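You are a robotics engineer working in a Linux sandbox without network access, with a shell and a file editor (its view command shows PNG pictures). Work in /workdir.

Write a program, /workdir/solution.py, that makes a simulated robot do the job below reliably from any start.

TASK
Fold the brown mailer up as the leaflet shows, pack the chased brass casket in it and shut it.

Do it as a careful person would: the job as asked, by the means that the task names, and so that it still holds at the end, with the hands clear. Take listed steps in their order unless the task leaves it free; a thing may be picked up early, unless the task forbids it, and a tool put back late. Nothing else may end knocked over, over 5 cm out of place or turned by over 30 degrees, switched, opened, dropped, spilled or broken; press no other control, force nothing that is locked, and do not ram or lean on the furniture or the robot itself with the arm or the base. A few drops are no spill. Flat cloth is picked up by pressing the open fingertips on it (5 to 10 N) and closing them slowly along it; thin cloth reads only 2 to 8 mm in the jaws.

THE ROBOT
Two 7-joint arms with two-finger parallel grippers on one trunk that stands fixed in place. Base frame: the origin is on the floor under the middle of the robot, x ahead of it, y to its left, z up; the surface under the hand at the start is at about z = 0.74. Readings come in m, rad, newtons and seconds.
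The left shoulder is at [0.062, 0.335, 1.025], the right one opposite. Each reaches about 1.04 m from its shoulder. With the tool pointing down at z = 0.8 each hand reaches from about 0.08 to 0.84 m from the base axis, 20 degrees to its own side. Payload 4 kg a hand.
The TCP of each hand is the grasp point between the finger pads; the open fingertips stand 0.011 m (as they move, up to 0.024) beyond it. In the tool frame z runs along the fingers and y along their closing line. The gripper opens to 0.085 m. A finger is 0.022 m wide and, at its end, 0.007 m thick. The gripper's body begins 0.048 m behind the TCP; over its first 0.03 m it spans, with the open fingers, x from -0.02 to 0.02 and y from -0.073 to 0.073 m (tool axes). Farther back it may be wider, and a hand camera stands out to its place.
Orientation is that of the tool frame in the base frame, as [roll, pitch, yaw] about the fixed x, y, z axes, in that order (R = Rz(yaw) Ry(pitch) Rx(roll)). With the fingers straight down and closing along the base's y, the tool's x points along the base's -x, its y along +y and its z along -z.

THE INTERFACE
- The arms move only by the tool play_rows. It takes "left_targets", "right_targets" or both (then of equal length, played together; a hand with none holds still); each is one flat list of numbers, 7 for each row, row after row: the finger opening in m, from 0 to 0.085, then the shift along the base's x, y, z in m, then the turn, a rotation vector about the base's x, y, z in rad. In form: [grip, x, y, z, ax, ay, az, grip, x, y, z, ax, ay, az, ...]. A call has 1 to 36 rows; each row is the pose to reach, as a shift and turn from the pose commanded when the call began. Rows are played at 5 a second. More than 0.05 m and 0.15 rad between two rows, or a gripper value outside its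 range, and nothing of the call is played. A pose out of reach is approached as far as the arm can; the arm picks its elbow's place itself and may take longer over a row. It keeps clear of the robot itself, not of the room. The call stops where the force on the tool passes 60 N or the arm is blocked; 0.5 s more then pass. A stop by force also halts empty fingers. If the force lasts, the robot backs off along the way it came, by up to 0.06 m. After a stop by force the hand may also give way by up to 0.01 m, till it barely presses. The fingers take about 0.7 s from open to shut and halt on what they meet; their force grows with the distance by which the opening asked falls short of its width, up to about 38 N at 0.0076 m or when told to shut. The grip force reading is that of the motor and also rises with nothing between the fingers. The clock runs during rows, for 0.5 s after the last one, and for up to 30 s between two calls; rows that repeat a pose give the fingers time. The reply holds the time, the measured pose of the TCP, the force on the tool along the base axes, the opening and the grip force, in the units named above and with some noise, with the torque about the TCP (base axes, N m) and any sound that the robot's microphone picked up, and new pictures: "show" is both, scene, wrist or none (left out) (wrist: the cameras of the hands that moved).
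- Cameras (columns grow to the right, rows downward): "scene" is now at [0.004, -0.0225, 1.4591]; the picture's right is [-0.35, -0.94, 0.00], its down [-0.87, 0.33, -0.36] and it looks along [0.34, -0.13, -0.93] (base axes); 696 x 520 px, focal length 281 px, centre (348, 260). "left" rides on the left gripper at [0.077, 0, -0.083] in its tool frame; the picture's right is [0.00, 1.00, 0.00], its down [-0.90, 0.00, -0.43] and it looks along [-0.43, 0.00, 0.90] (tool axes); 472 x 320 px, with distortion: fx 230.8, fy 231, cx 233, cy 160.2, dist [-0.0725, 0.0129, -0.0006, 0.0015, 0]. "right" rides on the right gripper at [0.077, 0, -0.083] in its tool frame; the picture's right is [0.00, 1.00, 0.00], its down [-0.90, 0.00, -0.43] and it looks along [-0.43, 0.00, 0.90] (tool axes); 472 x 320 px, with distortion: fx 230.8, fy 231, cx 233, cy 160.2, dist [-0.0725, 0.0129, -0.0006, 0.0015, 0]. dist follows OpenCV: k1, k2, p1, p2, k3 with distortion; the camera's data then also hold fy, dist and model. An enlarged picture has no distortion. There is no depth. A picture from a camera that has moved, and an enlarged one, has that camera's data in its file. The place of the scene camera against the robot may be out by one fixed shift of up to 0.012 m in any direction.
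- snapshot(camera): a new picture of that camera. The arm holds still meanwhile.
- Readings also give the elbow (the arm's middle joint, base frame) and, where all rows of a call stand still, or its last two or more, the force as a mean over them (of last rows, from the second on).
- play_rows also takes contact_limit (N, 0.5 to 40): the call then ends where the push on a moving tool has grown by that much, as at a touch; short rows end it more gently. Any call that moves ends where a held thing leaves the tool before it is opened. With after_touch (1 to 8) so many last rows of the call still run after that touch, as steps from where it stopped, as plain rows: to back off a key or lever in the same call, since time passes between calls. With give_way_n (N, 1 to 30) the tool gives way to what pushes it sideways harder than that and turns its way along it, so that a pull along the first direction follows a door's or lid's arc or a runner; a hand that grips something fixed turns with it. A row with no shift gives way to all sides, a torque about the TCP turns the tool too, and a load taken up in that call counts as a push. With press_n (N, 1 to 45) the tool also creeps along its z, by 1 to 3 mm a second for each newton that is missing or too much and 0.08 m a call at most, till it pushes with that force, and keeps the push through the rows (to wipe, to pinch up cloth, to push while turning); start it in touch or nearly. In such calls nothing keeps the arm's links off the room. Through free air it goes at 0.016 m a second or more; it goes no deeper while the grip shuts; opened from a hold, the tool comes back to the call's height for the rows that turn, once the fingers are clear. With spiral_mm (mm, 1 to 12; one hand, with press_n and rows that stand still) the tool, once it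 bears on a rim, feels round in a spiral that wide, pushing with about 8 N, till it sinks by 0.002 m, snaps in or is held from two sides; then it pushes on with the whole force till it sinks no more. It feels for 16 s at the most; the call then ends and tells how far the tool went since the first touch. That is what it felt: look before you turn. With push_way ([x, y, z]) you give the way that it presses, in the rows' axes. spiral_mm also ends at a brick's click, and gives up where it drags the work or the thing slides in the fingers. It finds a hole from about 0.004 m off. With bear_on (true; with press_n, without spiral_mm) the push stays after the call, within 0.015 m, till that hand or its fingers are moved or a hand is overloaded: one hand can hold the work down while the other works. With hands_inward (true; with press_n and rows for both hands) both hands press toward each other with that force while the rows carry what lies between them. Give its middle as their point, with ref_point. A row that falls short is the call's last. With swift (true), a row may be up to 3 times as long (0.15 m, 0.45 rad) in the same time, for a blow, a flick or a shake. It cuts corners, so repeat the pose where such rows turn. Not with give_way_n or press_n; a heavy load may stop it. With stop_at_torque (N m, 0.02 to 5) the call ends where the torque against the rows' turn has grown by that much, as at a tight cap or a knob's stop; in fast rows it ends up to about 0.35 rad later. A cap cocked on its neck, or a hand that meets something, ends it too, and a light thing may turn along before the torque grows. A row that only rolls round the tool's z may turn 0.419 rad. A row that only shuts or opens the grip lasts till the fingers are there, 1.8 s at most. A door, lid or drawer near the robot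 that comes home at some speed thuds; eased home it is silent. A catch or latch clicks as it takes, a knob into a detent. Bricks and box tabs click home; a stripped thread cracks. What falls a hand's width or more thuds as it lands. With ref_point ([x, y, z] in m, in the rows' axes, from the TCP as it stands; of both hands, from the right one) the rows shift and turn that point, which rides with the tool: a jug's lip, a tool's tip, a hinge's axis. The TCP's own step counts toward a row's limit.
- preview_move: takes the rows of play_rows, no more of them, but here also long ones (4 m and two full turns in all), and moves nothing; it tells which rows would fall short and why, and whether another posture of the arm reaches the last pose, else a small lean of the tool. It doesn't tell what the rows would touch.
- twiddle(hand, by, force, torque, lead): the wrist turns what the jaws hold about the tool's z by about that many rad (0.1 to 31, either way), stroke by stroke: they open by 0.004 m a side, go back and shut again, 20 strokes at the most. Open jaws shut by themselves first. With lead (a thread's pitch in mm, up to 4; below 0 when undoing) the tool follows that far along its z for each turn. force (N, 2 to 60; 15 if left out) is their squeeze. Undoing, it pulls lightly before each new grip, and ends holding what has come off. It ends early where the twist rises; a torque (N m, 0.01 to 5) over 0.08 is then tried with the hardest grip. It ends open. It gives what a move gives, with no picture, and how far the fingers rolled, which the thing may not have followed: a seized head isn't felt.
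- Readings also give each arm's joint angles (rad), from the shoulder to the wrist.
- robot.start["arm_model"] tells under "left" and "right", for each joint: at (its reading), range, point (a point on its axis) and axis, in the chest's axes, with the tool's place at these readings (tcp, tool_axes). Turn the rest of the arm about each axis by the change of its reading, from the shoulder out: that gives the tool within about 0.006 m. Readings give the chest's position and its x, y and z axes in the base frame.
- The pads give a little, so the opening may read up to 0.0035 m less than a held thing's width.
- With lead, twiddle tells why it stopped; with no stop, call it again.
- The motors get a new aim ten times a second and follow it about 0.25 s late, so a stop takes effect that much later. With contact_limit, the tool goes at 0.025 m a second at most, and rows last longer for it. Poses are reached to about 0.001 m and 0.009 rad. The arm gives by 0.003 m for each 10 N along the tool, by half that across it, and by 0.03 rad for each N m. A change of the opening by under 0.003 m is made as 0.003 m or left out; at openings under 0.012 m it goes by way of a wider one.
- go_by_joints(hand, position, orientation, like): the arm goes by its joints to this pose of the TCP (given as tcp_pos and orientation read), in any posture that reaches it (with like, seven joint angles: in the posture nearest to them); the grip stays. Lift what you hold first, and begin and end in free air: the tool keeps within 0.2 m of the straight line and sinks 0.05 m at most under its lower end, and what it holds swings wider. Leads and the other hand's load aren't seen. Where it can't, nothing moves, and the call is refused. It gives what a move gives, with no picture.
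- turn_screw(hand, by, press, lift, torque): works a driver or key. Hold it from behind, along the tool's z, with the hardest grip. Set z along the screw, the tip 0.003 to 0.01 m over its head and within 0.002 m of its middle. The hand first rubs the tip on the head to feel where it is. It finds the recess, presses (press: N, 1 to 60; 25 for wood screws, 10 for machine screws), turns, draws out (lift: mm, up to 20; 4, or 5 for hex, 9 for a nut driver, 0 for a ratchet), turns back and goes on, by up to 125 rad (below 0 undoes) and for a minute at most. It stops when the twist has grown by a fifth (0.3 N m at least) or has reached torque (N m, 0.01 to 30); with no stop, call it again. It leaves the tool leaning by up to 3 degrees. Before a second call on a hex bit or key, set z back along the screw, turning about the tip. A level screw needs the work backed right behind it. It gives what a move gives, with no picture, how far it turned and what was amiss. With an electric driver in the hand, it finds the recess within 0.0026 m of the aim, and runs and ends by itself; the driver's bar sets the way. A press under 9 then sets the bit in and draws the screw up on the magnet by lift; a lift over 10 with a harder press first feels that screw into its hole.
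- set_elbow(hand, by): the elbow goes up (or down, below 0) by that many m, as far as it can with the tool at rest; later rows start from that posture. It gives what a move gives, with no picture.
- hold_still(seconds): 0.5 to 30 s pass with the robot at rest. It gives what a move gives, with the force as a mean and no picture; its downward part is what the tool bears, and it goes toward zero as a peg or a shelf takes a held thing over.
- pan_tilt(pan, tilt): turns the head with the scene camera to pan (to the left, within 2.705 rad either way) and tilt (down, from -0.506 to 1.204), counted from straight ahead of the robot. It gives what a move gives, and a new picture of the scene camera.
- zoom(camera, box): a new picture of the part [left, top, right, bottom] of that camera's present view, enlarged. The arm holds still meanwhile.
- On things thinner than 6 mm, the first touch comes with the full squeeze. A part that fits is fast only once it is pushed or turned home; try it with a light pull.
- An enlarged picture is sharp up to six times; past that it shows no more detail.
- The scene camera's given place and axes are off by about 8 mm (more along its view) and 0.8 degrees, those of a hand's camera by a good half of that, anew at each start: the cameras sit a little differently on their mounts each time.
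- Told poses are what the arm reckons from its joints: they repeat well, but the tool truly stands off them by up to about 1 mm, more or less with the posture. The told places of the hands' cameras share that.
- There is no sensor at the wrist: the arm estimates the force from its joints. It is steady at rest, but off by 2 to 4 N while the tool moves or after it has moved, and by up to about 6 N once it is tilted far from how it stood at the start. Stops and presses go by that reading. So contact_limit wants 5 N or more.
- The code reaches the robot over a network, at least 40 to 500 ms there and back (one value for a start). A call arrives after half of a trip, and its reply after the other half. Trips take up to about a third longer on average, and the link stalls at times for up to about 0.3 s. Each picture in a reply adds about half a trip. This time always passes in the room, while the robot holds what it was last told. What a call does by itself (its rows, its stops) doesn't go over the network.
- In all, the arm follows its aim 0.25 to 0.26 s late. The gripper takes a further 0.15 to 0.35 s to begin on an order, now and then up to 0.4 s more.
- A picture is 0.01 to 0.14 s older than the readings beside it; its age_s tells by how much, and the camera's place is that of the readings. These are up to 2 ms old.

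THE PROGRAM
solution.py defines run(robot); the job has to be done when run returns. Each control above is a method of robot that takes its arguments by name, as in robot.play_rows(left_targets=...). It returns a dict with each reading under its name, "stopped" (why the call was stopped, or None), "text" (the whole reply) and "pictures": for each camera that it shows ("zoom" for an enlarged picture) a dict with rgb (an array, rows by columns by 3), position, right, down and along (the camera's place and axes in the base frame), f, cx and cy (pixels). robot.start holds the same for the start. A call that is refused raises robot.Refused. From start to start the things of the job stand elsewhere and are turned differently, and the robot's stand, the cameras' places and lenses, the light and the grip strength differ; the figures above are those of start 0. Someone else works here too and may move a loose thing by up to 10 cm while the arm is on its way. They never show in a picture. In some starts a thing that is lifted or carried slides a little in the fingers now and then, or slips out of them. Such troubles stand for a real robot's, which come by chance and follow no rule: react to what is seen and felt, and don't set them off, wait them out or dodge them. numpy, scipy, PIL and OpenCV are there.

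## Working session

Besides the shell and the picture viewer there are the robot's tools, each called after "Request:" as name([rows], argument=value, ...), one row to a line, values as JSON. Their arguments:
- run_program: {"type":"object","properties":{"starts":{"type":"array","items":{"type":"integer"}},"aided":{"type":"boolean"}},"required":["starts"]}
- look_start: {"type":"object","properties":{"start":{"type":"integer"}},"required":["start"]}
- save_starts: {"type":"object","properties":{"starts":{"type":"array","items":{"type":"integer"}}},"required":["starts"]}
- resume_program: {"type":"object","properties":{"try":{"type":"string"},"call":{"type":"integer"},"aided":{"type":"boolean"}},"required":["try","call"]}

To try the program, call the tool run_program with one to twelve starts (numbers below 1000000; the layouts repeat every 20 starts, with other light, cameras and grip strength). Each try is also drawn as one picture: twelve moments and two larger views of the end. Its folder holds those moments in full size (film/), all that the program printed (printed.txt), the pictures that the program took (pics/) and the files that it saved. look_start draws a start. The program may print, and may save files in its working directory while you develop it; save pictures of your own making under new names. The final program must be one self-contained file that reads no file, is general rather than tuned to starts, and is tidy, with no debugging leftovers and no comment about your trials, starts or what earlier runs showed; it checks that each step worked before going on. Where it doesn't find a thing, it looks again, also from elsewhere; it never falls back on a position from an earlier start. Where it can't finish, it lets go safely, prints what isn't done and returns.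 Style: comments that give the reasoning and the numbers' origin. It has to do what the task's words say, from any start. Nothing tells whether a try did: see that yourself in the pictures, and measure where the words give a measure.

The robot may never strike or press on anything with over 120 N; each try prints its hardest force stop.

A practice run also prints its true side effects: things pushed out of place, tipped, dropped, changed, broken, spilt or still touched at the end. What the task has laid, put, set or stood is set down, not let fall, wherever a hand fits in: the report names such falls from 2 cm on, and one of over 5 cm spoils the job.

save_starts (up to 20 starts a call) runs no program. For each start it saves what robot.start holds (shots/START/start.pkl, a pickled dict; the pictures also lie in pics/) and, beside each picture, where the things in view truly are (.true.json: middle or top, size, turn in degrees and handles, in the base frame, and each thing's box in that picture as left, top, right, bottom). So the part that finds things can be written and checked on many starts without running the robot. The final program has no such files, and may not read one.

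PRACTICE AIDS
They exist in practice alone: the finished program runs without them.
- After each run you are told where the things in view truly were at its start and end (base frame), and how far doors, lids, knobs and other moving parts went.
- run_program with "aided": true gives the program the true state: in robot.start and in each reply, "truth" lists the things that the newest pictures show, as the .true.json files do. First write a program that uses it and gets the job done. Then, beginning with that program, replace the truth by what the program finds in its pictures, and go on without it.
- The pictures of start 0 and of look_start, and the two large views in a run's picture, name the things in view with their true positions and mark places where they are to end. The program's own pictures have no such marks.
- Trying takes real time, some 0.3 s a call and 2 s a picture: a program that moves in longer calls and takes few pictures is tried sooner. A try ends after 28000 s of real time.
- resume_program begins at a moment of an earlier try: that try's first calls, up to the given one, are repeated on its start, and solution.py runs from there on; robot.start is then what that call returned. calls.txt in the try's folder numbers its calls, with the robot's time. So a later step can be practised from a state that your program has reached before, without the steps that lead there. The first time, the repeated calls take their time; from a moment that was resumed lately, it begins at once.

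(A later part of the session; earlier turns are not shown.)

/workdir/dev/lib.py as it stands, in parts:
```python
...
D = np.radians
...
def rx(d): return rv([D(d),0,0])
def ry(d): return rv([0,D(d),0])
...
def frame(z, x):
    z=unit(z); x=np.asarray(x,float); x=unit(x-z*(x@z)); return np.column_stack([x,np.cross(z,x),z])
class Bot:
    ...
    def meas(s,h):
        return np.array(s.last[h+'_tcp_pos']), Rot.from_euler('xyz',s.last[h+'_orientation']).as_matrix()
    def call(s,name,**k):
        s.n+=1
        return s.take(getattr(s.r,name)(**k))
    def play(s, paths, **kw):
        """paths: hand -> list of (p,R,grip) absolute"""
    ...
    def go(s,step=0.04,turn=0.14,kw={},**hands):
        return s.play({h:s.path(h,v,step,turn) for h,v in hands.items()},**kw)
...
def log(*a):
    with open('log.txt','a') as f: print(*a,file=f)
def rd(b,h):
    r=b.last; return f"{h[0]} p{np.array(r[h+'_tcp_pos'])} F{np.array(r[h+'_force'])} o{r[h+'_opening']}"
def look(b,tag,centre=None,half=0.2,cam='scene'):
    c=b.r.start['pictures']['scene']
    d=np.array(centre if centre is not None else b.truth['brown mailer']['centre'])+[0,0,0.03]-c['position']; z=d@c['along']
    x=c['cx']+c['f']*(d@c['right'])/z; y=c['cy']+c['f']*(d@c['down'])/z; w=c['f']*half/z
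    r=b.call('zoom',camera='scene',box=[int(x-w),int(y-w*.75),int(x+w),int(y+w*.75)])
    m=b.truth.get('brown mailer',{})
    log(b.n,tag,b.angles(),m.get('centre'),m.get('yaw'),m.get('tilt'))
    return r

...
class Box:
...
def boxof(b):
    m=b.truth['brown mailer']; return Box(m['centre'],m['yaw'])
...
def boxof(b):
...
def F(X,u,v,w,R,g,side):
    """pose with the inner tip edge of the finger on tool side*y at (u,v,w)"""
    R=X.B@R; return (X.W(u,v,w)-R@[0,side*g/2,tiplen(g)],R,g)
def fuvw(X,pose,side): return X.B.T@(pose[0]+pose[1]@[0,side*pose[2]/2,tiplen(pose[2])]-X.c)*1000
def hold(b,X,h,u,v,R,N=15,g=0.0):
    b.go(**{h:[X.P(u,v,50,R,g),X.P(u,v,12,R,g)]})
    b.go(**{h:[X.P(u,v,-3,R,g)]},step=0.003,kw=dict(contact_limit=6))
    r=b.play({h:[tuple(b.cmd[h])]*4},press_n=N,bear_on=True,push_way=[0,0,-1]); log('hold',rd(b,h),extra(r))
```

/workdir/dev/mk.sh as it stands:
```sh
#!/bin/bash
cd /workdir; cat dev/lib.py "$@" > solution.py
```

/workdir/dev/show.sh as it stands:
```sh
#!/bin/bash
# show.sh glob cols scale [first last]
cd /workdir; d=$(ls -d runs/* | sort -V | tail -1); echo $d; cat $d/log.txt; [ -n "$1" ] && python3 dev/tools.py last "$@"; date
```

```bash
cd /workdir && cat > dev/e5.py <<'EOF'
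def run(robot):
    b=Bot(robot); X=Box([0.434,-0.1255],-94); P=X.P; B=X.B
    R=ry(15)@V; g=0.085
    def tip(a,r):  # on the outer face of the ear
        return F(X,90+r*np.cos(D(a))+1.4*np.sin(D(a)),-80,1.4+r*np.sin(D(a))-1.4*np.cos(D(a)),R,g,-1)
    b.go(right=[F(X,155,-80,30,R,g,-1),F(X,155,-80,6,R,g,-1),F(X,141,-80,6,R,g,-1)])
    def edge(a,dn): return F(X,90+49.5*np.cos(D(a))+dn*0.27+1,-80,1.4+49.5*np.sin(D(a))-dn,R,g,-1) 
    b.go(right=[F(X,135,-80,6,R,g,-1),tip(30,42),tip(50,40)],step=0.004)
    prev=50
    for a in (70,90,110,130,150,165):
        b.go(right=[tip(t,38) for t in np.linspace(prev,a,4)],step=0.006); log(rd(b,'right')); look(b,f'push {a}')
        b.go(right=[tip(t,40) for t in np.linspace(a,max(a-75,35),5)],step=0.01); look(b,f'back'); prev=max(a-75,35)
    b.call('hold_still',seconds=20); look(b,'later')
    b.go(right=[F(X,150,-80,80,R,g,-1)])
    # front wall
    R=rx(15)@frame([0,0,-1],[-1,0,0])  # y = +v, outer finger -y
    b.go(right=[F(X,50,-119,80,R,g,-1),F(X,50,-119,8,R,g,-1)])
    r=b.go(right=[F(X,50,-119,-5,R,g,-1)],step=0.001,kw=dict(contact_limit=6)); log(rd(b,'right'),fuvw(X,b.cmd['right'],-1))
    p,_,_=b.cmd['right']
    for k in range(1,9):
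        r=b.go(right=[(p+B@[0,0.005+0.001*k,0],B@R,g)]); log(rd(b,'right'),fuvw(X,(*b.meas('right'),g),-1))
        if (B.T@r['right_force'])[1]<-4: break
    p0=b.cmd['right'][0]; L=0.0575
    b.play({'right':[(p0+B@[0,L*(1-np.cos(D(t))),L*np.sin(D(t))],B@R,g) for t in np.linspace(0,45,16)[1:]]}); log(rd(b,'right'));look(b,'arc45')
    def tip(a,r): return F(X,50,-(54+r*np.cos(D(a))+1.4*np.sin(D(a))),1.4+r*np.sin(D(a))-1.4*np.cos(D(a)),R,g,-1)
    prev=50
    for a in (70,90,110,130):
        b.go(right=[tip(t,47) for t in np.linspace(prev,a,4)],step=0.006); log(rd(b,'right')); look(b,f'push {a}')
        b.go(right=[tip(t,47) for t in np.linspace(a,max(a-65,35),5)],step=0.01); look(b,f'back'); prev=max(a-65,35)
EOF
dev/mk.sh dev/e5.py
```

```text
(no output)
```

Request:
resume_program(try="008_start18", call=28, aided=true)

```text
start 18: the program crashed; ended at 37 s after 3 calls; force stops 0; side effects: mailer is still touched; mailer right front ear is still touched; picture: runs/009_start18/film.png
truly, at the start (base frame, m): brown mailer middle [0.434, -0.125, 0.741], turned -94.0 degrees; chased brass casket middle [0.466, 0.178, 0.756], turned 32.0 degrees; brown mailer inside top [0.438, -0.126, 0.743], turned -94.0 degrees; brown mailer right back ear middle [0.507, -0.244, 0.741], turned to 0.0 degrees (shut 90.0, open 0.0); brown mailer right outer wall middle [0.426, -0.247, 0.741], turned to -0.0 degrees (shut 90.0, open 0.0); brown mailer right wall top middle [0.424, -0.279, 0.741], turned to 0.0 degrees (shut 90.0, open 0.0); brown mailer right inner wall middle [0.422, -0.31, 0.741], turned to 0.0 degrees (shut 90.0, open 0.0); brown mailer right lid wing middle [0.591, -0.239, 0.741], turned to 0.0 degrees (shut 90.0, open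 0.0); brown mailer back wall middle [0.517, -0.131, 0.741], turned to -0.0 degrees (shut 90.0, open 0.0); brown mailer right front ear middle [0.346, -0.233, 0.741], turned to -0.0 degrees (shut 90.0, open 0.0); brown mailer left inner wall middle [0.447, 0.059, 0.741], turned to 0.0 degrees (shut 90.0, open 0.0); brown mailer lid middle [0.597, -0.137, 0.741], turned to -0.0 degrees (shut 90.0, open 0.0); brown mailer left wall top middle [0.445, 0.028, 0.741], turned to 0.0 degrees (shut 90.0, open 0.0); brown mailer front wall middle [0.352, -0.12, 0.741], turned to 0.0 degrees (shut 90.0, open 0.0); brown mailer left back ear middle [0.523, -0.018, 0.741], turned to 0.0 degrees (shut 90.0, open 0.0); brown mailer left outer wall middle [0.443, -0.004, 0.741], turned to -0.0 degrees (shut 90.0, open 0.0)
truly, at the end (base frame, m): brown mailer middle [0.435, -0.126, 0.741], turned -94.0 degrees; chased brass casket middle [0.466, 0.178, 0.756], turned 32.0 degrees; brown mailer inside top [0.438, -0.126, 0.743], turned -94.0 degrees; brown mailer right front ear middle [0.347, -0.218, 0.764], turned to 69.9 degrees (shut 90.0, open 0.0); brown mailer left outer wall middle [0.443, -0.004, 0.742], turned to 0.0 degrees (shut 90.0, open 0.0); brown mailer front wall middle [0.352, -0.12, 0.742], turned to 0.0 degrees (shut 90.0, open 0.0); brown mailer back wall middle [0.517, -0.131, 0.741], turned to 0.0 degrees (shut 90.0, open 0.0); brown mailer right outer wall middle [0.426, -0.247, 0.741], turned to 0.0 degrees (shut 90.0, open 0.0); brown mailer left back ear middle [0.523, -0.018, 0.741], turned to 0.0 degrees (shut 90.0, open 0.0); brown mailer left front ear middle [0.361, -0.007, 0.742], turned to 0.0 degrees (shut 90.0, open 0.0); brown mailer left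 wall top middle [0.445, 0.028, 0.742], turned to -0.0 degrees (shut 90.0, open 0.0); brown mailer right wall top middle [0.424, -0.279, 0.741], turned to -0.0 degrees (shut 90.0, open 0.0); brown mailer left inner wall middle [0.447, 0.059, 0.742], turned to -0.0 degrees (shut 90.0, open 0.0); brown mailer right inner wall middle [0.422, -0.31, 0.741], turned to 0.0 degrees (shut 90.0, open 0.0); brown mailer lid middle [0.598, -0.137, 0.741], turned to -0.0 degrees (shut 90.0, open 0.0); brown mailer right back ear middle [0.508, -0.244, 0.742], turned to 0.0 degrees (shut 90.0, open 0.0)
truly, parts that move: brown mailer right back ear turns from 90 (shut) to 0 (open) degrees: 0 at the start, 0 to 0 on the way, 0 at the end; brown mailer right outer wall turns from 90 (shut) to 0 (open) degrees: -0 at the start, -0 to -0 on the way, 0 at the end; brown mailer right wall top turns from 90 (shut) to 0 (open) degrees: 0 at the start, 0 to 0 on the way, -0 at the end; brown mailer right inner wall turns from 90 (shut) to 0 (open) degrees: 0 at the start, 0 to 0 on the way, 0 at the end; brown mailer right lid wing turns from 90 (shut) to 0 (open) degrees: 0 at the start, 0 to 0 on the way, 0 at the end; brown mailer back wall turns from 90 (shut) to 0 (open) degrees: -0 at the start, -0 to -0 on the way, 0 at the end; brown mailer right front ear turns from 90 (shut) to 0 (open) degrees: -0 at the start, -0 to 69.9 on the way, 69.9 at the end; brown mailer left inner wall turns from 90 (shut) to 0 (open) degrees: 0 at the start, 0 to 0 on the way, -0 at the end
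Traceback (most recent call last):
  File "solution.py", line 136, in run
    b.go(right=[tip(t,38) for t in np.linspace(prev,a,4)],step=0.006); log(rd(b,'right')); look(b,f'push {a}')
                                                                                           ~~~~^^^^^^^^^^^^^^^
  File "solution.py", line 72, in look
    c=b.r.start['pictures']['scene']
      ~~~~~~~~~~~~~~~~~~~~~^^^^^^^^^
KeyError: 'scene'
```

```bash
cd /workdir; dev/show.sh '*zoom' 6 0.45
```

```text
runs/009_start18
r p[ 0.3496 -0.1863  0.7986] F[-0.7  0.2 -2.5] o0.0852
/workdir/runs/009_start18 1
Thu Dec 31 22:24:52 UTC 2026
```

View /workdir/pics/m.png

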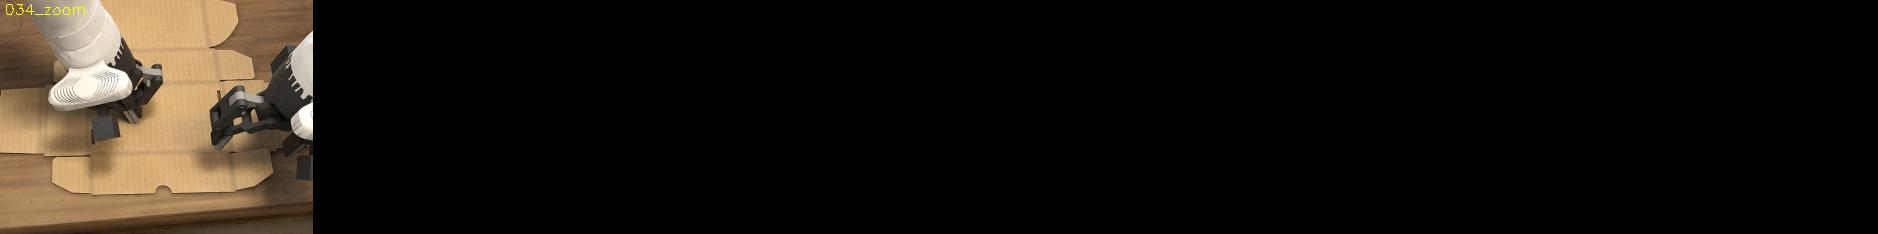

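```bash
cd /workdir && python3 - <<'EOF'
s=open('/workdir/dev/lib.py').read()
s=s.replace("""    c=b.r.start['pictures']['scene']
""","""    if not hasattr(b,'sc'): b.sc=(b.r.start.get('pictures') or {}).get('scene') or b.call('snapshot',camera='scene')['pictures']['scene']
    c=b.sc
""").replace("half=0.2,cam","half=0.25,cam")
open('/workdir/dev/lib.py','w').write(s)
s=open('/workdir/dev/e5.py').read()
s=s.replace("R=ry(15)@V; g=0.085","R=ry(15)@V; g=0.045")
open('/workdir/dev/e5.py','w').write(s)
EOF
dev/mk.sh dev/e5.py
```

```text
(no output)
```

Request:
resume_program(try="008_start18", call=28, aided=true)

```text
start 18: the program ran to its end; ended at 125 s after 58 calls; force stops 0; side effects: mailer is still touched; picture: runs/010_start18/film.png
truly, at the start (base frame, m): brown mailer middle [0.434, -0.125, 0.741], turned -94.0 degrees; chased brass casket middle [0.466, 0.178, 0.756], turned 32.0 degrees; brown mailer inside top [0.438, -0.126, 0.743], turned -94.0 degrees; brown mailer right back ear middle [0.507, -0.244, 0.741], turned to 0.0 degrees (shut 90.0, open 0.0); brown mailer right outer wall middle [0.426, -0.247, 0.741], turned to -0.0 degrees (shut 90.0, open 0.0); brown mailer right wall top middle [0.424, -0.279, 0.741], turned to 0.0 degrees (shut 90.0, open 0.0); brown mailer right inner wall middle [0.422, -0.31, 0.741], turned to 0.0 degrees (shut 90.0, open 0.0); brown mailer right lid wing middle [0.591, -0.239, 0.741], turned to 0.0 degrees (shut 90.0, open 0.0); brown mailer back wall middle [0.517, -0.131, 0.741], turned to -0.0 degrees (shut 90.0, open 0.0); brown mailer right front ear middle [0.346, -0.233, 0.741], turned to -0.0 degrees (shut 90.0, open 0.0); brown mailer left inner wall middle [0.447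, 0.059, 0.741], turned to 0.0 degrees (shut 90.0, open 0.0); brown mailer lid middle [0.597, -0.137, 0.741], turned to -0.0 degrees (shut 90.0, open 0.0); brown mailer left wall top middle [0.445, 0.028, 0.741], turned to 0.0 degrees (shut 90.0, open 0.0); brown mailer front wall middle [0.352, -0.12, 0.741], turned to 0.0 degrees (shut 90.0, open 0.0); brown mailer left back ear middle [0.523, -0.018, 0.741], turned to 0.0 degrees (shut 90.0, open 0.0); brown mailer left outer wall middle [0.443, -0.004, 0.741], turned to -0.0 degrees (shut 90.0, open 0.0)
truly, at the end (base frame, m): brown mailer middle [0.435, -0.126, 0.741], turned -94.0 degrees; chased brass casket middle [0.466, 0.178, 0.756], turned 32.0 degrees; brown mailer inside top [0.439, -0.126, 0.743], turned -94.0 degrees; brown mailer right front ear middle [0.348, -0.212, 0.765], turned to 85.8 degrees (shut 90.0, open 0.0); brown mailer front wall middle [0.353, -0.12, 0.742], turned to 0.0 degrees (shut 90.0, open 0.0); brown mailer left outer wall middle [0.444, -0.004, 0.742], turned to 0.0 degrees (shut 90.0, open 0.0); brown mailer back wall middle [0.518, -0.132, 0.742], turned to 0.0 degrees (shut 90.0, open 0.0); brown mailer left back ear middle [0.524, -0.018, 0.742], turned to 0.0 degrees (shut 90.0, open 0.0); brown mailer left front ear middle [0.362, -0.007, 0.742], turned to 0.0 degrees (shut 90.0, open 0.0); brown mailer right outer wall middle [0.427, -0.248, 0.742], turned to 0.0 degrees (shut 90.0, open 0.0); brown mailer left wall top middle [0.446, 0.027, 0.742], turned to -0.0 degrees (shut 90.0, open 0.0); brown mailer right wall top middle [0.425, -0.28, 0.742], turned to -0.0 degrees (shut 90.0, open 0.0); brown mailer left inner wall middle [0.448, 0.059, 0.742], turned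 to -0.0 degrees (shut 90.0, open 0.0); brown mailer right inner wall middle [0.422, -0.311, 0.742], turned to -0.0 degrees (shut 90.0, open 0.0); brown mailer lid middle [0.598, -0.137, 0.742], turned to 0.0 degrees (shut 90.0, open 0.0); brown mailer right back ear middle [0.508, -0.245, 0.742], turned to 0.0 degrees (shut 90.0, open 0.0)
truly, parts that move: brown mailer right back ear turns from 90 (shut) to 0 (open) degrees: 0 at the start, 0 to 0 on the way, 0 at the end; brown mailer right outer wall turns from 90 (shut) to 0 (open) degrees: -0 at the start, -0 to -0 on the way, 0 at the end; brown mailer right wall top turns from 90 (shut) to 0 (open) degrees: 0 at the start, 0 to 0 on the way, -0 at the end; brown mailer right inner wall turns from 90 (shut) to 0 (open) degrees: 0 at the start, 0 to 0 on the way, -0 at the end; brown mailer right lid wing turns from 90 (shut) to 0 (open) degrees: 0 at the start, 0 to 0 on the way, 0 at the end; brown mailer back wall turns from 90 (shut) to 0 (open) degrees: -0 at the start, -0 to -0 on the way, 0 at the end; brown mailer right front ear turns from 90 (shut) to 0 (open) degrees: -0 at the start, -0 to 165 on the way, 85.8 at the end; brown mailer left inner wall turns from 90 (shut) to 0 (open) degrees: 0 at the start, 0 to 0 on the way, -0 at the end
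```

```bash
cd /workdir; dev/show.sh '*zoom' 6 0.45
```

```text
runs/010_start18
r p[ 0.3481 -0.2082  0.8035] F[-1.1 -0.5 -2. ] o0.0452
5 push 70 RFE=70 [0.435, -0.126, 0.741] -94.0 0
7 back RFE=43 [0.435, -0.126, 0.741] -94.0 0
r p[ 0.3492 -0.1952  0.8066] F[ 0.9  0.4 -1.4] o0.0452
9 push 90 RFE=88 [0.435, -0.126, 0.741] -94.0 0
11 back RFE=44 [0.435, -0.126, 0.741] -94.0 0
r p[ 0.35   -0.1826  0.805 ] F[-0.3  0.5 -0.1] o0.0452
13 push 110 RFE=107 [0.435, -0.126, 0.741] -94.0 0
15 back RFE=54 [0.435, -0.126, 0.741] -94.0 0
r p[ 0.3509 -0.1705  0.7987] F[ 0.6 -0.4  0. ] o0.0452
17 push 130 RFE=127 [0.435, -0.126, 0.741] -94.0 0
19 back RFE=66 [0.435, -0.126, 0.741] -94.0 0
r p[ 0.3514 -0.1614  0.789 ] F[0.7 0.7 0. ] o0.0452
21 push 150 RFE=149 [0.435, -0.126, 0.741] -94.0 0
23 back RFE=77 [0.435, -0.126, 0.741] -94.0 0
r p[ 0.3522 -0.158   0.7795] F[0.5 0.1 1.6] o0.0452
25 push 165 RFE=165 [0.435, -0.126, 0.741] -94.0 0
27 back RFE=88 [0.435, -0.126, 0.741] -94.0 0
29 later RFE=89 [0.435, -0.126, 0.741] -94.0 0
   STOP 32 stopped in row 11 (right hand): the force on the tool changed by as mu
r p[ 0.3283 -0.1684  0.7682] F[-0.3 -0.3  0.2] o0.0452 [  50.0289 -118.5119    1.1941]
r p[ 0.3342 -0.1691  0.7686] F[-0.4  0.3 -0.9] o0.0452 [  50.5909 -112.5236    1.5622]
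r p[ 0.3346 -0.1692  0.7682] F[-1.6  0.1  0.7] o0.0452 [  50.6626 -112.1717    1.1943]
r p[ 0.336  -0.1694  0.7686] F[-0.5  0.1 -1.2] o0.0452 [  50.7326 -110.7073    1.5622]
r p[ 0.337  -0.1693  0.7687] F[-0.6  0.1 -1.1] o0.0452 [  50.5631 -109.7167    1.6622]
r p[ 0.338  -0.1694  0.7684] F[-1.5  0.1 -1. ] o0.0452 [  50.625  -108.766     1.3943]
r p[ 0.3382 -0.1694  0.7684] F[-2.7  0.6 -1.3] o0.0456 [  50.611  -108.5665    1.3943]
r p[ 0.3394 -0.1693  0.7694] F[-2.4  0.   2. ] o0.0456 [  50.4276 -107.3764    2.3943]
r p[ 0.3401 -0.1694  0.77  ] F[-4.8  0.4  4.5] o0.0461 [  50.4783 -106.752     3.0426]
r p[ 0.3581 -0.1708  0.8089] F[ 0.5  0.2 -1.2] o0.0452
42 arc45 RFE=86 [0.435, -0.126, 0.741] -94.0 0
r p[ 0.3751 -0.1717  0.812 ] F[ 1.6  0.4 -1. ] o0.0452
44 push 70 RFE=86 [0.435, -0.126, 0.741] -94.0 0
46 back RFE=86 [0.435, -0.126, 0.741] -94.0 0
r p[ 0.3913 -0.1729  0.8151] F[-0.2  0.1  0.2] o0.0452
48 push 90 RFE=86 [0.435, -0.126, 0.741] -94.0 0
50 back RFE=86 [0.435, -0.126, 0.741] -94.0 0
r p[ 0.4076 -0.1737  0.8128] F[ 0.  -0.8  0.5] o0.0452
52 push 110 RFE=86 [0.435, -0.126, 0.741] -94.0 0
54 back RFE=86 [0.435, -0.126, 0.741] -94.0 0
r p[ 0.4211 -0.1748  0.8051] F[-0.5 -0.1  0.1] o0.0452
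56 push 130 RFE=86 [0.435, -0.126, 0.741] -94.0 0
58 back RFE=86 [0.435, -0.126, 0.741] -94.0 0
/workdir/runs/010_start18 23
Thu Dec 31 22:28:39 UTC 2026
```

```bash
cd /workdir
cat > dev/e6.py <<'EOF'
def run(robot):
    b=Bot(robot); X=Box([0.42,-0.42],-90)
    def touch(R,g,side):
        b.go(right=[F(X,0,0,40,R,g,side),F(X,0,0,16,R,g,side)])
        b.go(right=[F(X,0,0,-5,R,g,side)],step=0.002,kw=dict(contact_limit=5))
        w0=fuvw(X,(*b.meas('right'),g),side)[2]; f0=b.last['right_force'][2]
        b.play({'right':[tuple(b.cmd['right'])]*6},press_n=10,push_way=[0,0,-1])
        w1=fuvw(X,(*b.meas('right'),g),side)[2]
        out=f"{w0:.2f} F{f0} | {w1:.2f} F{b.last['right_force'][2]} o{b.last['right_opening']}"
        b.go(right=[F(X,0,0,30,R,g,side)])
        return out
    b.go(right=[F(X,0,0,150,V,0.085,-1)])
    for a in (2,10,20,30,45,-10,-30):
        log('tiltx',a,touch(ry(a)@V,0.085,-1 if a>0 else 1) if a>0 else touch(ry(a)@V,0.0,1))
    for a in (15,30,45):
        log('tilty',a,touch(rx(-a)@V,0.0,1))
EOF
dev/mk.sh dev/e6.py
```

```text
(no output)
```

Request:
run_program(starts=[18], aided=true)

```text
start 18: the program ran to its end; ended at 64 s after 41 calls; force stops 0; side effects: none; picture: runs/011_start18/film.png
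truly, at the start (base frame, m): brown mailer middle [0.434, -0.125, 0.741], turned -94.0 degrees; chased brass casket middle [0.466, 0.178, 0.756], turned 32.0 degrees; brown mailer inside top [0.438, -0.126, 0.743], turned -94.0 degrees; brown mailer right back ear middle [0.507, -0.244, 0.741], turned to 0.0 degrees (shut 90.0, open 0.0); brown mailer right outer wall middle [0.426, -0.247, 0.741], turned to -0.0 degrees (shut 90.0, open 0.0); brown mailer right wall top middle [0.424, -0.279, 0.741], turned to 0.0 degrees (shut 90.0, open 0.0); brown mailer right inner wall middle [0.422, -0.31, 0.741], turned to 0.0 degrees (shut 90.0, open 0.0); brown mailer right lid wing middle [0.591, -0.239, 0.741], turned to 0.0 degrees (shut 90.0, open 0.0); brown mailer back wall middle [0.517, -0.131, 0.741], turned to -0.0 degrees (shut 90.0, open 0.0); brown mailer right front ear middle [0.346, -0.233, 0.741], turned to -0.0 degrees (shut 90.0, open 0.0); brown mailer left inner wall middle [0.447, 0.059, 0.741], turned to 0.0 degrees (shut 90.0, open 0.0); brown mailer lid middle [0.597, -0.137, 0.741], turned to -0.0 degrees (shut 90.0, open 0.0); brown mailer left wall top middle [0.445, 0.028, 0.741], turned to 0.0 degrees (shut 90.0, open 0.0); brown mailer front wall middle [0.352, -0.12, 0.741], turned to 0.0 degrees (shut 90.0, open 0.0); brown mailer left back ear middle [0.523, -0.018, 0.741], turned to 0.0 degrees (shut 90.0, open 0.0); brown mailer left outer wall middle [0.443, -0.004, 0.741], turned to -0.0 degrees (shut 90.0, open 0.0)
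truly, at the end (base frame, m): brown mailer middle [0.434, -0.125, 0.742], turned -94.0 degrees; chased brass casket middle [0.466, 0.178, 0.756], turned 32.0 degrees; brown mailer inside top [0.438, -0.126, 0.743], turned -94.0 degrees; brown mailer right inner wall middle [0.422, -0.31, 0.741], turned to 0.0 degrees (shut 90.0, open 0.0); brown mailer right wall top middle [0.424, -0.279, 0.742], turned to -0.0 degrees (shut 90.0, open 0.0); brown mailer right outer wall middle [0.426, -0.247, 0.742], turned to 0.0 degrees (shut 90.0, open 0.0); brown mailer right back ear middle [0.507, -0.244, 0.742], turned to 0.0 degrees (shut 90.0, open 0.0); brown mailer right front ear middle [0.346, -0.233, 0.742], turned to -0.0 degrees (shut 90.0, open 0.0); brown mailer right lid wing middle [0.591, -0.239, 0.741], turned to 0.0 degrees (shut 90.0, open 0.0); brown mailer left inner wall middle [0.447, 0.059, 0.742], turned to -0.0 degrees (shut 90.0, open 0.0); brown mailer back wall middle [0.517, -0.131, 0.742], turned to -0.0 degrees (shut 90.0, open 0.0); brown mailer left wall top middle [0.445, 0.028, 0.742], turned to -0.0 degrees (shut 90.0, open 0.0); brown mailer front wall middle [0.352, -0.12, 0.741], turned to 0.0 degrees (shut 90.0, open 0.0); brown mailer left back ear middle [0.523, -0.018, 0.742], turned to 0.0 degrees (shut 90.0, open 0.0); brown mailer left outer wall middle [0.443, -0.004, 0.742], turned to 0.0 degrees (shut 90.0, open 0.0); brown mailer lid middle [0.597, -0.136, 0.741], turned to 0.0 degrees (shut 90.0, open 0.0)
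truly, parts that move: brown mailer right back ear turns from 90 (shut) to 0 (open) degrees: 0 at the start, 0 to 0 on the way, 0 at the end; brown mailer right outer wall turns from 90 (shut) to 0 (open) degrees: -0 at the start, -0 to -0 on the way, 0 at the end; brown mailer right wall top turns from 90 (shut) to 0 (open) degrees: 0 at the start, 0 to 0 on the way, -0 at the end; brown mailer right inner wall turns from 90 (shut) to 0 (open) degrees: 0 at the start, 0 to 0 on the way, 0 at the end; brown mailer right lid wing turns from 90 (shut) to 0 (open) degrees: 0 at the start, 0 to 0 on the way, 0 at the end; brown mailer back wall turns from 90 (shut) to 0 (open) degrees: -0 at the start, -0 to -0 on the way, -0 at the end; brown mailer right front ear turns from 90 (shut) to 0 (open) degrees: -0 at the start, -0 to -0 on the way, -0 at the end; brown mailer left inner wall turns from 90 (shut) to 0 (open) degrees: 0 at the start, 0 to 0 on the way, -0 at the end
```

```bash
cd /workdir; dev/show.sh | grep -v STOP
```

```text
runs/011_start18
tiltx 2 0.16 F1.5 | 0.05 F10.8 o0.0857
tiltx 10 0.71 F2.1 | -1.07 F8.5 o0.0864
tiltx 20 0.90 F1.5 | -2.14 F7.8 o0.0864
   OFF 16 right 0.0063 0.008 right joints allow a turn about the tool's z of: [6.283, -0.524]
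tiltx 30 2.39 F1.9 | -3.29 F6.6 o0.086
   OFF 20 right 0.0065 0.007 right joints allow a turn about the tool's z of: [6.283, -0.349]
tiltx 45 2.84 F1.7 | -3.30 F6.5 o0.0857
tiltx -10 0.29 F-0.5 | 0.19 F10.8 o0.0
tiltx -30 1.89 F0.8 | 1.85 F9.7 o0.0
tilty 15 2.43 F1.1 | 2.42 F10.2 o0.0
tilty 30 5.21 F0.7 | 5.14 F11.4 o0.0
tilty 45 7.72 F1.7 | 7.77 F10.2 o0.0
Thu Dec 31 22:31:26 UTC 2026
```

```bash
cd /workdir && cat > dev/e7.py <<'EOF'
def run(robot):
    b=Bot(robot); X=boxof(b); P=X.P; B=X.B
    hold(b,X,'left',-40,10,ry(-20)@V,N=15)
    g=0.05
    def scoop(e,n,L,R,d,amax,N=4):
        e=np.array([*e,0.]); n=np.array([*n,0.])
        at=lambda o,w: F(X,*(e+n*o+[0,0,w]),R,g,-1)
        b.go(right=[at(6,25),at(6,6)])
        b.go(right=[at(6,-4)],step=0.002,kw=dict(contact_limit=5))
        w0=fuvw(X,b.cmd['right'],-1)[2]
        b.go(right=[at(-d,w0)],step=0.002,kw=dict(press_n=N,push_way=[0,0,-1]))
        q=fuvw(X,b.cmd['right'],-1); f=B.T@b.last['right_force']
        b.play({'right':[at(-d-L*(1-np.cos(D(t))),w0+L*np.sin(D(t))) for t in np.linspace(0,amax,2+int(amax/3))[1:]]})
        log(f'   d={d} w0={w0:.1f} q={q.round(1)} f={f.round(1)} after {(B.T@b.last["right_force"]).round(1)}')
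        return at
    for tilt in (7,15):
        R=rx(tilt)@frame([0,0,-1],[-1,0,0]) if 0 else ry(tilt)@V
        b.go(right=[F(X,150,-80,60,R,g,-1)])
        for d in (0.5,1.5,2.5,3.5,5):
            at=scoop((140,-80),(1,0),50,R,d,11); look(b,f'tilt {tilt} d {d}')
            b.go(right=[at(6,12)])
    at=scoop((140,-80),(1,0),50,ry(7)@V,2,45); R=ry(15)@V
    def tip(a,r): return F(X,90+r*np.cos(D(a))+1.4*np.sin(D(a)),-80,1.4+r*np.sin(D(a))-1.4*np.cos(D(a)),R,g,-1)
    prev=50
    for a in (90,165,165,175):
        b.go(right=[tip(t,38) for t in np.linspace(prev,a,8)],step=0.008); 
        if a==175: b.call('hold_still',seconds=10)
        look(b,f'push {a}')
        b.go(right=[tip(t,40) for t in np.linspace(a,30 if a==90 else 60,6)],step=0.012); look(b,f'back'); prev=60
EOF
dev/mk.sh dev/e7.py
```

```text
(no output)
```

Request:
run_program(starts=[12,19,13], aided=true)

```text
start 12: the program ran to its end; ended at 134 s after 86 calls; force stops 0; side effects: mailer is still touched; picture: runs/012_start12/film.png
truly, at the start (base frame, m): brown mailer middle [0.465, -0.12, 0.741], turned -109.0 degrees; chased brass casket middle [0.531, 0.255, 0.756], turned -119.0 degrees; brown mailer inside top [0.468, -0.121, 0.743], turned -109.0 degrees; brown mailer right back ear middle [0.505, -0.254, 0.741], turned to 0.0 degrees (shut 90.0, open 0.0); brown mailer right wall top middle [0.415, -0.266, 0.741], turned to 0.0 degrees (shut 90.0, open 0.0); brown mailer right outer wall middle [0.425, -0.235, 0.741], turned to -0.0 degrees (shut 90.0, open 0.0); brown mailer right inner wall middle [0.405, -0.295, 0.741], turned to 0.0 degrees (shut 90.0, open 0.0); brown mailer left inner wall middle [0.524, 0.055, 0.741], turned to 0.0 degrees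 (shut 90.0, open 0.0); brown mailer right lid wing middle [0.587, -0.27, 0.741], turned to 0.0 degrees (shut 90.0, open 0.0); brown mailer right front ear middle [0.351, -0.201, 0.741], turned to -0.0 degrees (shut 90.0, open 0.0); brown mailer left wall top middle [0.514, 0.026, 0.741], turned to 0.0 degrees (shut 90.0, open 0.0); brown mailer back wall middle [0.543, -0.147, 0.741], turned to -0.0 degrees (shut 90.0, open 0.0); brown mailer left front ear middle [0.425, 0.014, 0.741], turned to -0.0 degrees (shut 90.0, open 0.0); brown mailer left outer wall middle [0.504, -0.004, 0.741], turned to -0.0 degrees (shut 90.0, open 0.0); brown mailer lid middle [0.619, -0.173, 0.741], turned to -0.0 degrees (shut 90.0, open 0.0); brown mailer front wall middle [0.387, -0.093, 0.741], turned to 0.0 degrees (shut 90.0, open 0.0)
truly, at the end (base frame, m): brown mailer middle [0.466, -0.119, 0.741], turned -110.0 degrees; chased brass casket middle [0.531, 0.255, 0.756], turned -119.0 degrees; brown mailer inside top [0.469, -0.12, 0.743], turned -110.0 degrees; brown mailer right front ear middle [0.35, -0.197, 0.742], turned to 0.1 degrees (shut 90.0, open 0.0); brown mailer left outer wall middle [0.508, -0.005, 0.742], turned to 0.0 degrees (shut 90.0, open 0.0); brown mailer back wall middle [0.543, -0.148, 0.741], turned to 0.0 degrees (shut 90.0, open 0.0); brown mailer left back ear middle [0.581, -0.041, 0.742], turned to 0.0 degrees (shut 90.0, open 0.0); brown mailer right outer wall middle [0.423, -0.233, 0.741], turned to -0.0 degrees (shut 90.0, open 0.0); brown mailer front wall middle [0.389, -0.09, 0.742], turned to 0.0 degrees (shut 90.0, open 0.0); brown mailer left wall top middle [0.52, 0.025, 0.742], turned to -0.0 degrees (shut 90.0, open 0.0);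 brown mailer right wall top middle [0.412, -0.263, 0.741], turned to -0.0 degrees (shut 90.0, open 0.0); brown mailer left front ear middle [0.429, 0.016, 0.742], turned to 0.0 degrees (shut 90.0, open 0.0); brown mailer right inner wall middle [0.401, -0.292, 0.741], turned to 0.0 degrees (shut 90.0, open 0.0); brown mailer left inner wall middle [0.53, 0.055, 0.742], turned to -0.0 degrees (shut 90.0, open 0.0); brown mailer lid middle [0.619, -0.176, 0.741], turned to -0.0 degrees (shut 90.0, open 0.0); brown mailer left lid wing middle [0.655, -0.08, 0.742], turned to 0.0 degrees (shut 90.0, open 0.0)
truly, parts that move: brown mailer right back ear turns from 90 (shut) to 0 (open) degrees: 0 at the start, 0 to 0 on the way, 0 at the end; brown mailer right wall top turns from 90 (shut) to 0 (open) degrees: 0 at the start, 0 to 0 on the way, -0 at the end; brown mailer right outer wall turns from 90 (shut) to 0 (open) degrees: -0 at the start, -0 to -0 on the way, -0 at the end; brown mailer right inner wall turns from 90 (shut) to 0 (open) degrees: 0 at the start, 0 to 0 on the way, 0 at the end; brown mailer left inner wall turns from 90 (shut) to 0 (open) degrees: 0 at the start, 0 to 0 on the way, -0 at the end; brown mailer right lid wing turns from 90 (shut) to 0 (open) degrees: 0 at the start, 0 to 0 on the way, 0 at the end; brown mailer right front ear turns from 90 (shut) to 0 (open) degrees: -0 at the start, -0 to 12.4 on the way, 0.1 at the end; brown mailer left wall top turns from 90 (shut) to 0 (open) degrees: 0 at the start, 0 to 0 on the way, -0 at the end

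start 19: the program ran to its end; ended at 129 s after 86 calls; force stops 0; side effects: mailer is still touched; picture: runs/012_start19/film.png
truly, at the start (base frame, m): brown mailer middle [0.446, -0.093, 0.741], turned -78.0 degrees; chased brass casket middle [0.527, 0.199, 0.756], turned -119.0 degrees; brown mailer inside top [0.45, -0.092, 0.743], turned -78.0 degrees; brown mailer left back ear middle [0.502, 0.035, 0.741], turned to 0.0 degrees (shut 90.0, open 0.0); brown mailer left lid wing middle [0.586, 0.041, 0.741], turned to 0.0 degrees (shut 90.0, open 0.0); brown mailer left inner wall middle [0.408, 0.088, 0.741], turned to 0.0 degrees (shut 90.0, open 0.0); brown mailer right outer wall middle [0.471, -0.212, 0.741], turned to -0.0 degrees (shut 90.0, open 0.0); brown mailer left wall top middle [0.414, 0.058, 0.741], turned to 0.0 degrees (shut 90.0, open 0.0); brown mailer right wall top middle [0.478, -0.243, 0.741], turned to 0.0 degrees (shut 90.0, open 0.0); brown mailer right back ear middle [0.549, -0.187, 0.741], turned to 0.0 degrees (shut 90.0, open 0.0); brown mailer right inner wall middle [0.484, -0.274, 0.741], turned to 0.0 degrees (shut 90.0, open 0.0); brown mailer left outer wall middle [0.421, 0.027, 0.741], turned to -0.0 degrees (shut 90.0, open 0.0); brown mailer right front ear middle [0.39, -0.221, 0.741], turned to -0.0 degrees (shut 90.0, open 0.0); brown mailer right lid wing middle [0.628, -0.16, 0.741], turned to 0.0 degrees (shut 90.0, open 0.0); brown mailer back wall middle [0.527, -0.076, 0.741], turned to -0.0 degrees (shut 90.0, open 0.0); brown mailer front wall middle [0.366, -0.11, 0.741], turned to 0.0 degrees (shut 90.0, open 0.0)
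truly, at the end (base frame, m): brown mailer middle [0.446, -0.092, 0.741], turned -79.0 degrees; chased brass casket middle [0.527, 0.199, 0.756], turned -119.0 degrees; brown mailer inside top [0.45, -0.091, 0.743], turned -79.0 degrees; brown mailer right front ear middle [0.387, -0.219, 0.742], turned to 0.1 degrees (shut 90.0, open 0.0); brown mailer left outer wall middle [0.424, 0.028, 0.742], turned to 0.0 degrees (shut 90.0, open 0.0); brown mailer back wall middle [0.527, -0.077, 0.741], turned to 0.0 degrees (shut 90.0, open 0.0); brown mailer left back ear middle [0.505, 0.034, 0.742], turned to 0.0 degrees (shut 90.0, open 0.0); brown mailer right outer wall middle [0.469, -0.212, 0.742], turned to 0.0 degrees (shut 90.0, open 0.0); brown mailer front wall middle [0.365, -0.107, 0.742], turned to 0.0 degrees (shut 90.0, open 0.0); brown mailer left wall top middle [0.418, 0.059, 0.742], turned to -0.0 degrees (shut 90.0, open 0.0); brown mailer left front ear middle [0.345, 0.004, 0.742], turned to 0.0 degrees (shut 90.0, open 0.0); brown mailer right wall top middle [0.475, -0.243, 0.742], turned to -0.0 degrees (shut 90.0, open 0.0); brown mailer right inner wall middle [0.48, -0.274, 0.742], turned to -0.0 degrees (shut 90.0, open 0.0); brown mailer left inner wall middle [0.412, 0.09, 0.742], turned to -0.0 degrees (shut 90.0, open 0.0); brown mailer lid middle [0.607, -0.062, 0.741], turned to -0.0 degrees (shut 90.0, open 0.0); brown mailer left lid wing middle [0.588, 0.039, 0.742], turned to 0.0 degrees (shut 90.0, open 0.0)
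truly, parts that move: brown mailer left back ear turns from 90 (shut) to 0 (open) degrees: 0 at the start, 0 to 0 on the way, 0 at the end; brown mailer left lid wing turns from 90 (shut) to 0 (open) degrees: 0 at the start, 0 to 0 on the way, 0 at the end; brown mailer left inner wall turns from 90 (shut) to 0 (open) degrees: 0 at the start, 0 to 0 on the way, -0 at the end; brown mailer right outer wall turns from 90 (shut) to 0 (open) degrees: -0 at the start, -0 to -0 on the way, 0 at the end; brown mailer left wall top turns from 90 (shut) to 0 (open) degrees: 0 at the start, 0 to 0 on the way, -0 at the end; brown mailer right wall top turns from 90 (shut) to 0 (open) degrees: 0 at the start, 0 to 0 on the way, -0 at the end; brown mailer right back ear turns from 90 (shut) to 0 (open) degrees: 0 at the start, 0 to 0 on the way, 0 at the end; brown mailer right inner wall turns from 90 (shut) to 0 (open) degrees: 0 at the start, 0 to 0 on the way, -0 at the end

start 13: the program ran to its end; ended at 147 s after 86 calls; force stops 0; side effects: mailer is still touched; picture: runs/012_start13/film.png
truly, at the start (base frame, m): brown mailer middle [0.444, -0.134, 0.741], turned -101.0 degrees; chased brass casket middle [0.419, 0.208, 0.756], turned 87.0 degrees; brown mailer inside top [0.448, -0.135, 0.743], turned -101.0 degrees; brown mailer right back ear middle [0.501, -0.261, 0.741], turned to 0.0 degrees (shut 90.0, open 0.0); brown mailer right lid wing middle [0.585, -0.267, 0.741], turned to 0.0 degrees (shut 90.0, open 0.0); brown mailer back wall middle [0.525, -0.15, 0.741], turned to -0.0 degrees (shut 90.0, open 0.0); brown mailer right outer wall middle [0.42, -0.253, 0.741], turned to -0.0 degrees (shut 90.0, open 0.0);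 brown mailer lid middle [0.604, -0.166, 0.741], turned to -0.0 degrees (shut 90.0, open 0.0); brown mailer right wall top middle [0.414, -0.285, 0.741], turned to 0.0 degrees (shut 90.0, open 0.0); brown mailer right inner wall middle [0.407, -0.315, 0.741], turned to 0.0 degrees (shut 90.0, open 0.0); brown mailer tuck flap middle [0.68, -0.181, 0.741], turned to -0.0 degrees (shut 90.0, open 0.0); brown mailer right front ear middle [0.342, -0.229, 0.741], turned to -0.0 degrees (shut 90.0, open 0.0); brown mailer left lid wing middle [0.625, -0.065, 0.741], turned to 0.0 degrees (shut 90.0, open 0.0); brown mailer front wall middle [0.363, -0.118, 0.741], turned to 0.0 degrees (shut 90.0, open 0.0); brown mailer left inner wall middle [0.48, 0.048, 0.741], turned to 0.0 degrees (shut 90.0, open 0.0); brown mailer left back ear middle [0.545, -0.038, 0.741], turned to 0.0 degrees (shut 90.0, open 0.0)
truly, at the end (base frame, m): brown mailer middle [0.445, -0.133, 0.741], turned -102.0 degrees; chased brass casket middle [0.419, 0.208, 0.756], turned 87.0 degrees; brown mailer inside top [0.449, -0.134, 0.743], turned -102.0 degrees; brown mailer right front ear middle [0.341, -0.226, 0.742], turned to -0.0 degrees (shut 90.0, open 0.0); brown mailer left outer wall middle [0.471, -0.014, 0.742], turned to 0.0 degrees (shut 90.0, open 0.0); brown mailer back wall middle [0.526, -0.151, 0.741], turned to 0.0 degrees (shut 90.0, open 0.0); brown mailer left back ear middle [0.549, -0.04, 0.742], turned to 0.0 degrees (shut 90.0, open 0.0); brown mailer right outer wall middle [0.419, -0.252, 0.742], turned to 0.0 degrees (shut 90.0, open 0.0); brown mailer front wall middle [0.365, -0.115, 0.742], turned to 0.0 degrees (shut 90.0, open 0.0); brown mailer left wall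 top middle [0.478, 0.017, 0.742], turned to -0.0 degrees (shut 90.0, open 0.0); brown mailer left front ear middle [0.39, -0.004, 0.742], turned to 0.0 degrees (shut 90.0, open 0.0); brown mailer right wall top middle [0.412, -0.283, 0.742], turned to -0.0 degrees (shut 90.0, open 0.0); brown mailer right inner wall middle [0.405, -0.314, 0.742], turned to -0.0 degrees (shut 90.0, open 0.0); brown mailer left inner wall middle [0.485, 0.048, 0.742], turned to -0.0 degrees (shut 90.0, open 0.0); brown mailer lid middle [0.605, -0.168, 0.741], turned to -0.0 degrees (shut 90.0, open 0.0); brown mailer left lid wing middle [0.627, -0.068, 0.742], turned to 0.0 degrees (shut 90.0, open 0.0)
truly, parts that move: brown mailer right back ear turns from 90 (shut) to 0 (open) degrees: 0 at the start, 0 to 0 on the way, 0 at the end; brown mailer right lid wing turns from 90 (shut) to 0 (open) degrees: 0 at the start, 0 to 0 on the way, 0 at the end; brown mailer back wall turns from 90 (shut) to 0 (open) degrees: -0 at the start, -0 to -0 on the way, 0 at the end; brown mailer right outer wall turns from 90 (shut) to 0 (open) degrees: -0 at the start, -0 to -0 on the way, 0 at the end; brown mailer lid turns from 90 (shut) to 0 (open) degrees: -0 at the start, -0 to -0 on the way, -0 at the end; brown mailer right wall top turns from 90 (shut) to 0 (open) degrees: 0 at the start, 0 to 0 on the way, -0 at the end; brown mailer right inner wall turns from 90 (shut) to 0 (open) degrees: 0 at the start, 0 to 0 on the way, -0 at the end; brown mailer tuck flap turns from 90 (shut) to 0 (open) degrees: -0 at the start, -0 to -0 on the way, -0 at the end
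```

```bash
cd /workdir; for d in runs/01[234]*; do echo $d; grep -v 'STOP\|hold' $d/log.txt | sed 's/\[0\.[0-9]*, .*//' ; done
```

```text
runs/012_start12
   d=0.5 w0=-0.1 q=[141.1 -79.7  -0.5] f=[ 2.5 -0.3  4.4] after [ 3.8  0.3 -1.2]
9 tilt 7 d 0.5 RFE=10 
   d=1.5 w0=-0.1 q=[139.7 -79.8  -0.3] f=[ 2.2 -0.1  3.9] after [ 2.6 -1.3 -1.3]
15 tilt 7 d 1.5 RFE=10 
   d=2.5 w0=-0.1 q=[138.9 -79.9  -0.3] f=[4.6 1.  5. ] after [4.4 1.2 0.3]
21 tilt 7 d 2.5 RFE=10 
   d=3.5 w0=-0.3 q=[138.6 -79.3  -0.4] f=[3.7 1.4 5.2] after [ 4.4 -2.5  2.3]
27 tilt 7 d 3.5 RFE=10 
   d=5 w0=-0.3 q=[136.8 -79.8  -0.4] f=[3.5 0.5 5.2] after [ 5.3 -0.5  1.2]
33 tilt 7 d 5 RFE=10 
   d=0.5 w0=0.4 q=[141.1 -80.7   0.4] f=[2.9 2.6 5.1] after [ 0.8  0.7 -0.2]
40 tilt 15 d 0.5  
   d=1.5 w0=0.4 q=[139.2 -80.5   0.6] f=[ 1.8 -0.2  2.4] after [ 0.9  1.5 -0.3]
46 tilt 15 d 1.5  
   d=2.5 w0=0.5 q=[137.4 -79.1   2.3] f=[0.1 1.1 1.7] after [0.8 0.9 0.5]
52 tilt 15 d 2.5  
   d=3.5 w0=0.5 q=[136.6 -79.8   0.7] f=[0.4 0.  0.4] after [-0.3 -1.3  0.5]
58 tilt 15 d 3.5 RFE=1 
   d=5 w0=0.6 q=[136.6 -79.5   0.3] f=[4.5 0.9 4. ] after [ 4.7  1.7 -0.5]
64 tilt 15 d 5 RFE=12 
   d=2 w0=-0.3 q=[139.7 -80.4  -0.3] f=[ 2.  -0.3  3.9] after [-1.   0.5 -0.2]
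71 push 90  
73 back  
75 push 165  
77 back  
79 push 165  
81 back  
84 push 175  
86 back  
runs/012_start13
   d=0.5 w0=0.3 q=[139.9 -79.6   0.3] f=[ 2.3 -2.9  3.9] after [-0.8 -0.9  0.4]
9 tilt 7 d 0.5  
   d=1.5 w0=-0.0 q=[139.1 -80.2   0.1] f=[ 1.8 -0.9  4. ] after [ 1.9 -1.   0. ]
15 tilt 7 d 1.5 RFE=10 
   d=2.5 w0=0.4 q=[139.4 -79.8   0.2] f=[ 2.9 -0.7  3.8] after [ 4.1 -1.9  0. ]
21 tilt 7 d 2.5 RFE=10 
   d=3.5 w0=0.4 q=[138.1 -80.6   0.2] f=[ 2.3 -1.1  4.3] after [ 3.2 -1.1  0.1]
27 tilt 7 d 3.5 RFE=10 
   d=5 w0=0.2 q=[137.2 -80.7   0.1] f=[ 3.9 -1.3  4.3] after [ 5.5 -2.6  0.6]
33 tilt 7 d 5 RFE=9 
   d=0.5 w0=1.0 q=[140.3 -79.5   0.8] f=[ 0.7 -0.8  3.1] after [-1.5 -0.6  0.8]
40 tilt 15 d 0.5  
   d=1.5 w0=1.2 q=[140.  -79.4   0.9] f=[ 0.8 -2.8  4.8] after [-0.8 -2.1 -0.3]
46 tilt 15 d 1.5  
   d=2.5 w0=0.9 q=[138.7 -80.3   0.8] f=[ 1.1 -0.1  4.6] after [-1.4 -0.8  0. ]
52 tilt 15 d 2.5  
   d=3.5 w0=1.1 q=[137.7 -79.3   0.8] f=[ 1.9 -1.9  4.5] after [ 0.8 -0.8 -0.8]
58 tilt 15 d 3.5 RFE=10 
   d=5 w0=0.8 q=[136.1 -80.3   0.8] f=[ 2.4 -1.5  4.3] after [ 3.  -1.6 -0.2]
64 tilt 15 d 5 RFE=9 
   d=2 w0=0.1 q=[140.2 -80.1  -0.1] f=[ 2.5 -1.8  3.6] after [-0.8 -1.7 -0.1]
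71 push 90  
73 back  
75 push 165  
77 back  
79 push 165  
81 back  
84 push 175  
86 back  
runs/012_start19
   d=0.5 w0=0.3 q=[140.3 -79.5   0.1] f=[1.6 0.1 2.7] after [2.2 0.4 0.9]
9 tilt 7 d 0.5 RFE=10 
   d=1.5 w0=0.3 q=[140.4 -79.8   0.4] f=[ 2.  -2.2  5.3] after [ 3.7 -1.7  0.2]
15 tilt 7 d 1.5 RFE=9 
   d=2.5 w0=0.5 q=[139.3 -79.9   0.1] f=[ 2.  -1.5  6.1] after [ 2.1 -1.4 -0.4]
21 tilt 7 d 2.5 RFE=10 
   d=3.5 w0=0.4 q=[138.  -80.1  -0. ] f=[ 3.3 -0.6  1.6] after [ 4.2 -1.  -0.6]
27 tilt 7 d 3.5 RFE=11 
   d=5 w0=0.2 q=[138.  -80.   -0.1] f=[ 3.8 -1.2  6.2] after [ 6.  -3.2 -0.5]
33 tilt 7 d 5 RFE=9 
   d=0.5 w0=0.8 q=[140.4 -79.4   0.9] f=[ 1.7 -1.   3.4] after [ 1.1 -1.6 -0.3]
40 tilt 15 d 0.5  
   d=1.5 w0=1.2 q=[139.1 -79.7   0.9] f=[0.5 0.5 2.9] after [ 0.1 -0.4 -1.8]
46 tilt 15 d 1.5  
   d=2.5 w0=1.1 q=[139.4 -79.3   0.9] f=[ 2.5 -2.5  4.8] after [ 0.8 -1.3  0. ]
52 tilt 15 d 2.5  
   d=3.5 w0=1.1 q=[137.6 -79.4   0.9] f=[ 3.4 -3.   4.7] after [ 3.3 -0.5 -0.3]
58 tilt 15 d 3.5 RFE=10 
   d=5 w0=1.1 q=[136.8 -79.6   0.9] f=[ 2.7 -0.8  3.5] after [ 4.5 -0.3 -1. ]
64 tilt 15 d 5 RFE=10 
   d=2 w0=0.4 q=[139.1 -79.9  -0. ] f=[ 0.8 -1.   2.5] after [-1.6 -0.5  1.1]
71 push 90  
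73 back  
75 push 165  
77 back  
79 push 165  
81 back  
84 push 175  
86 back  
```

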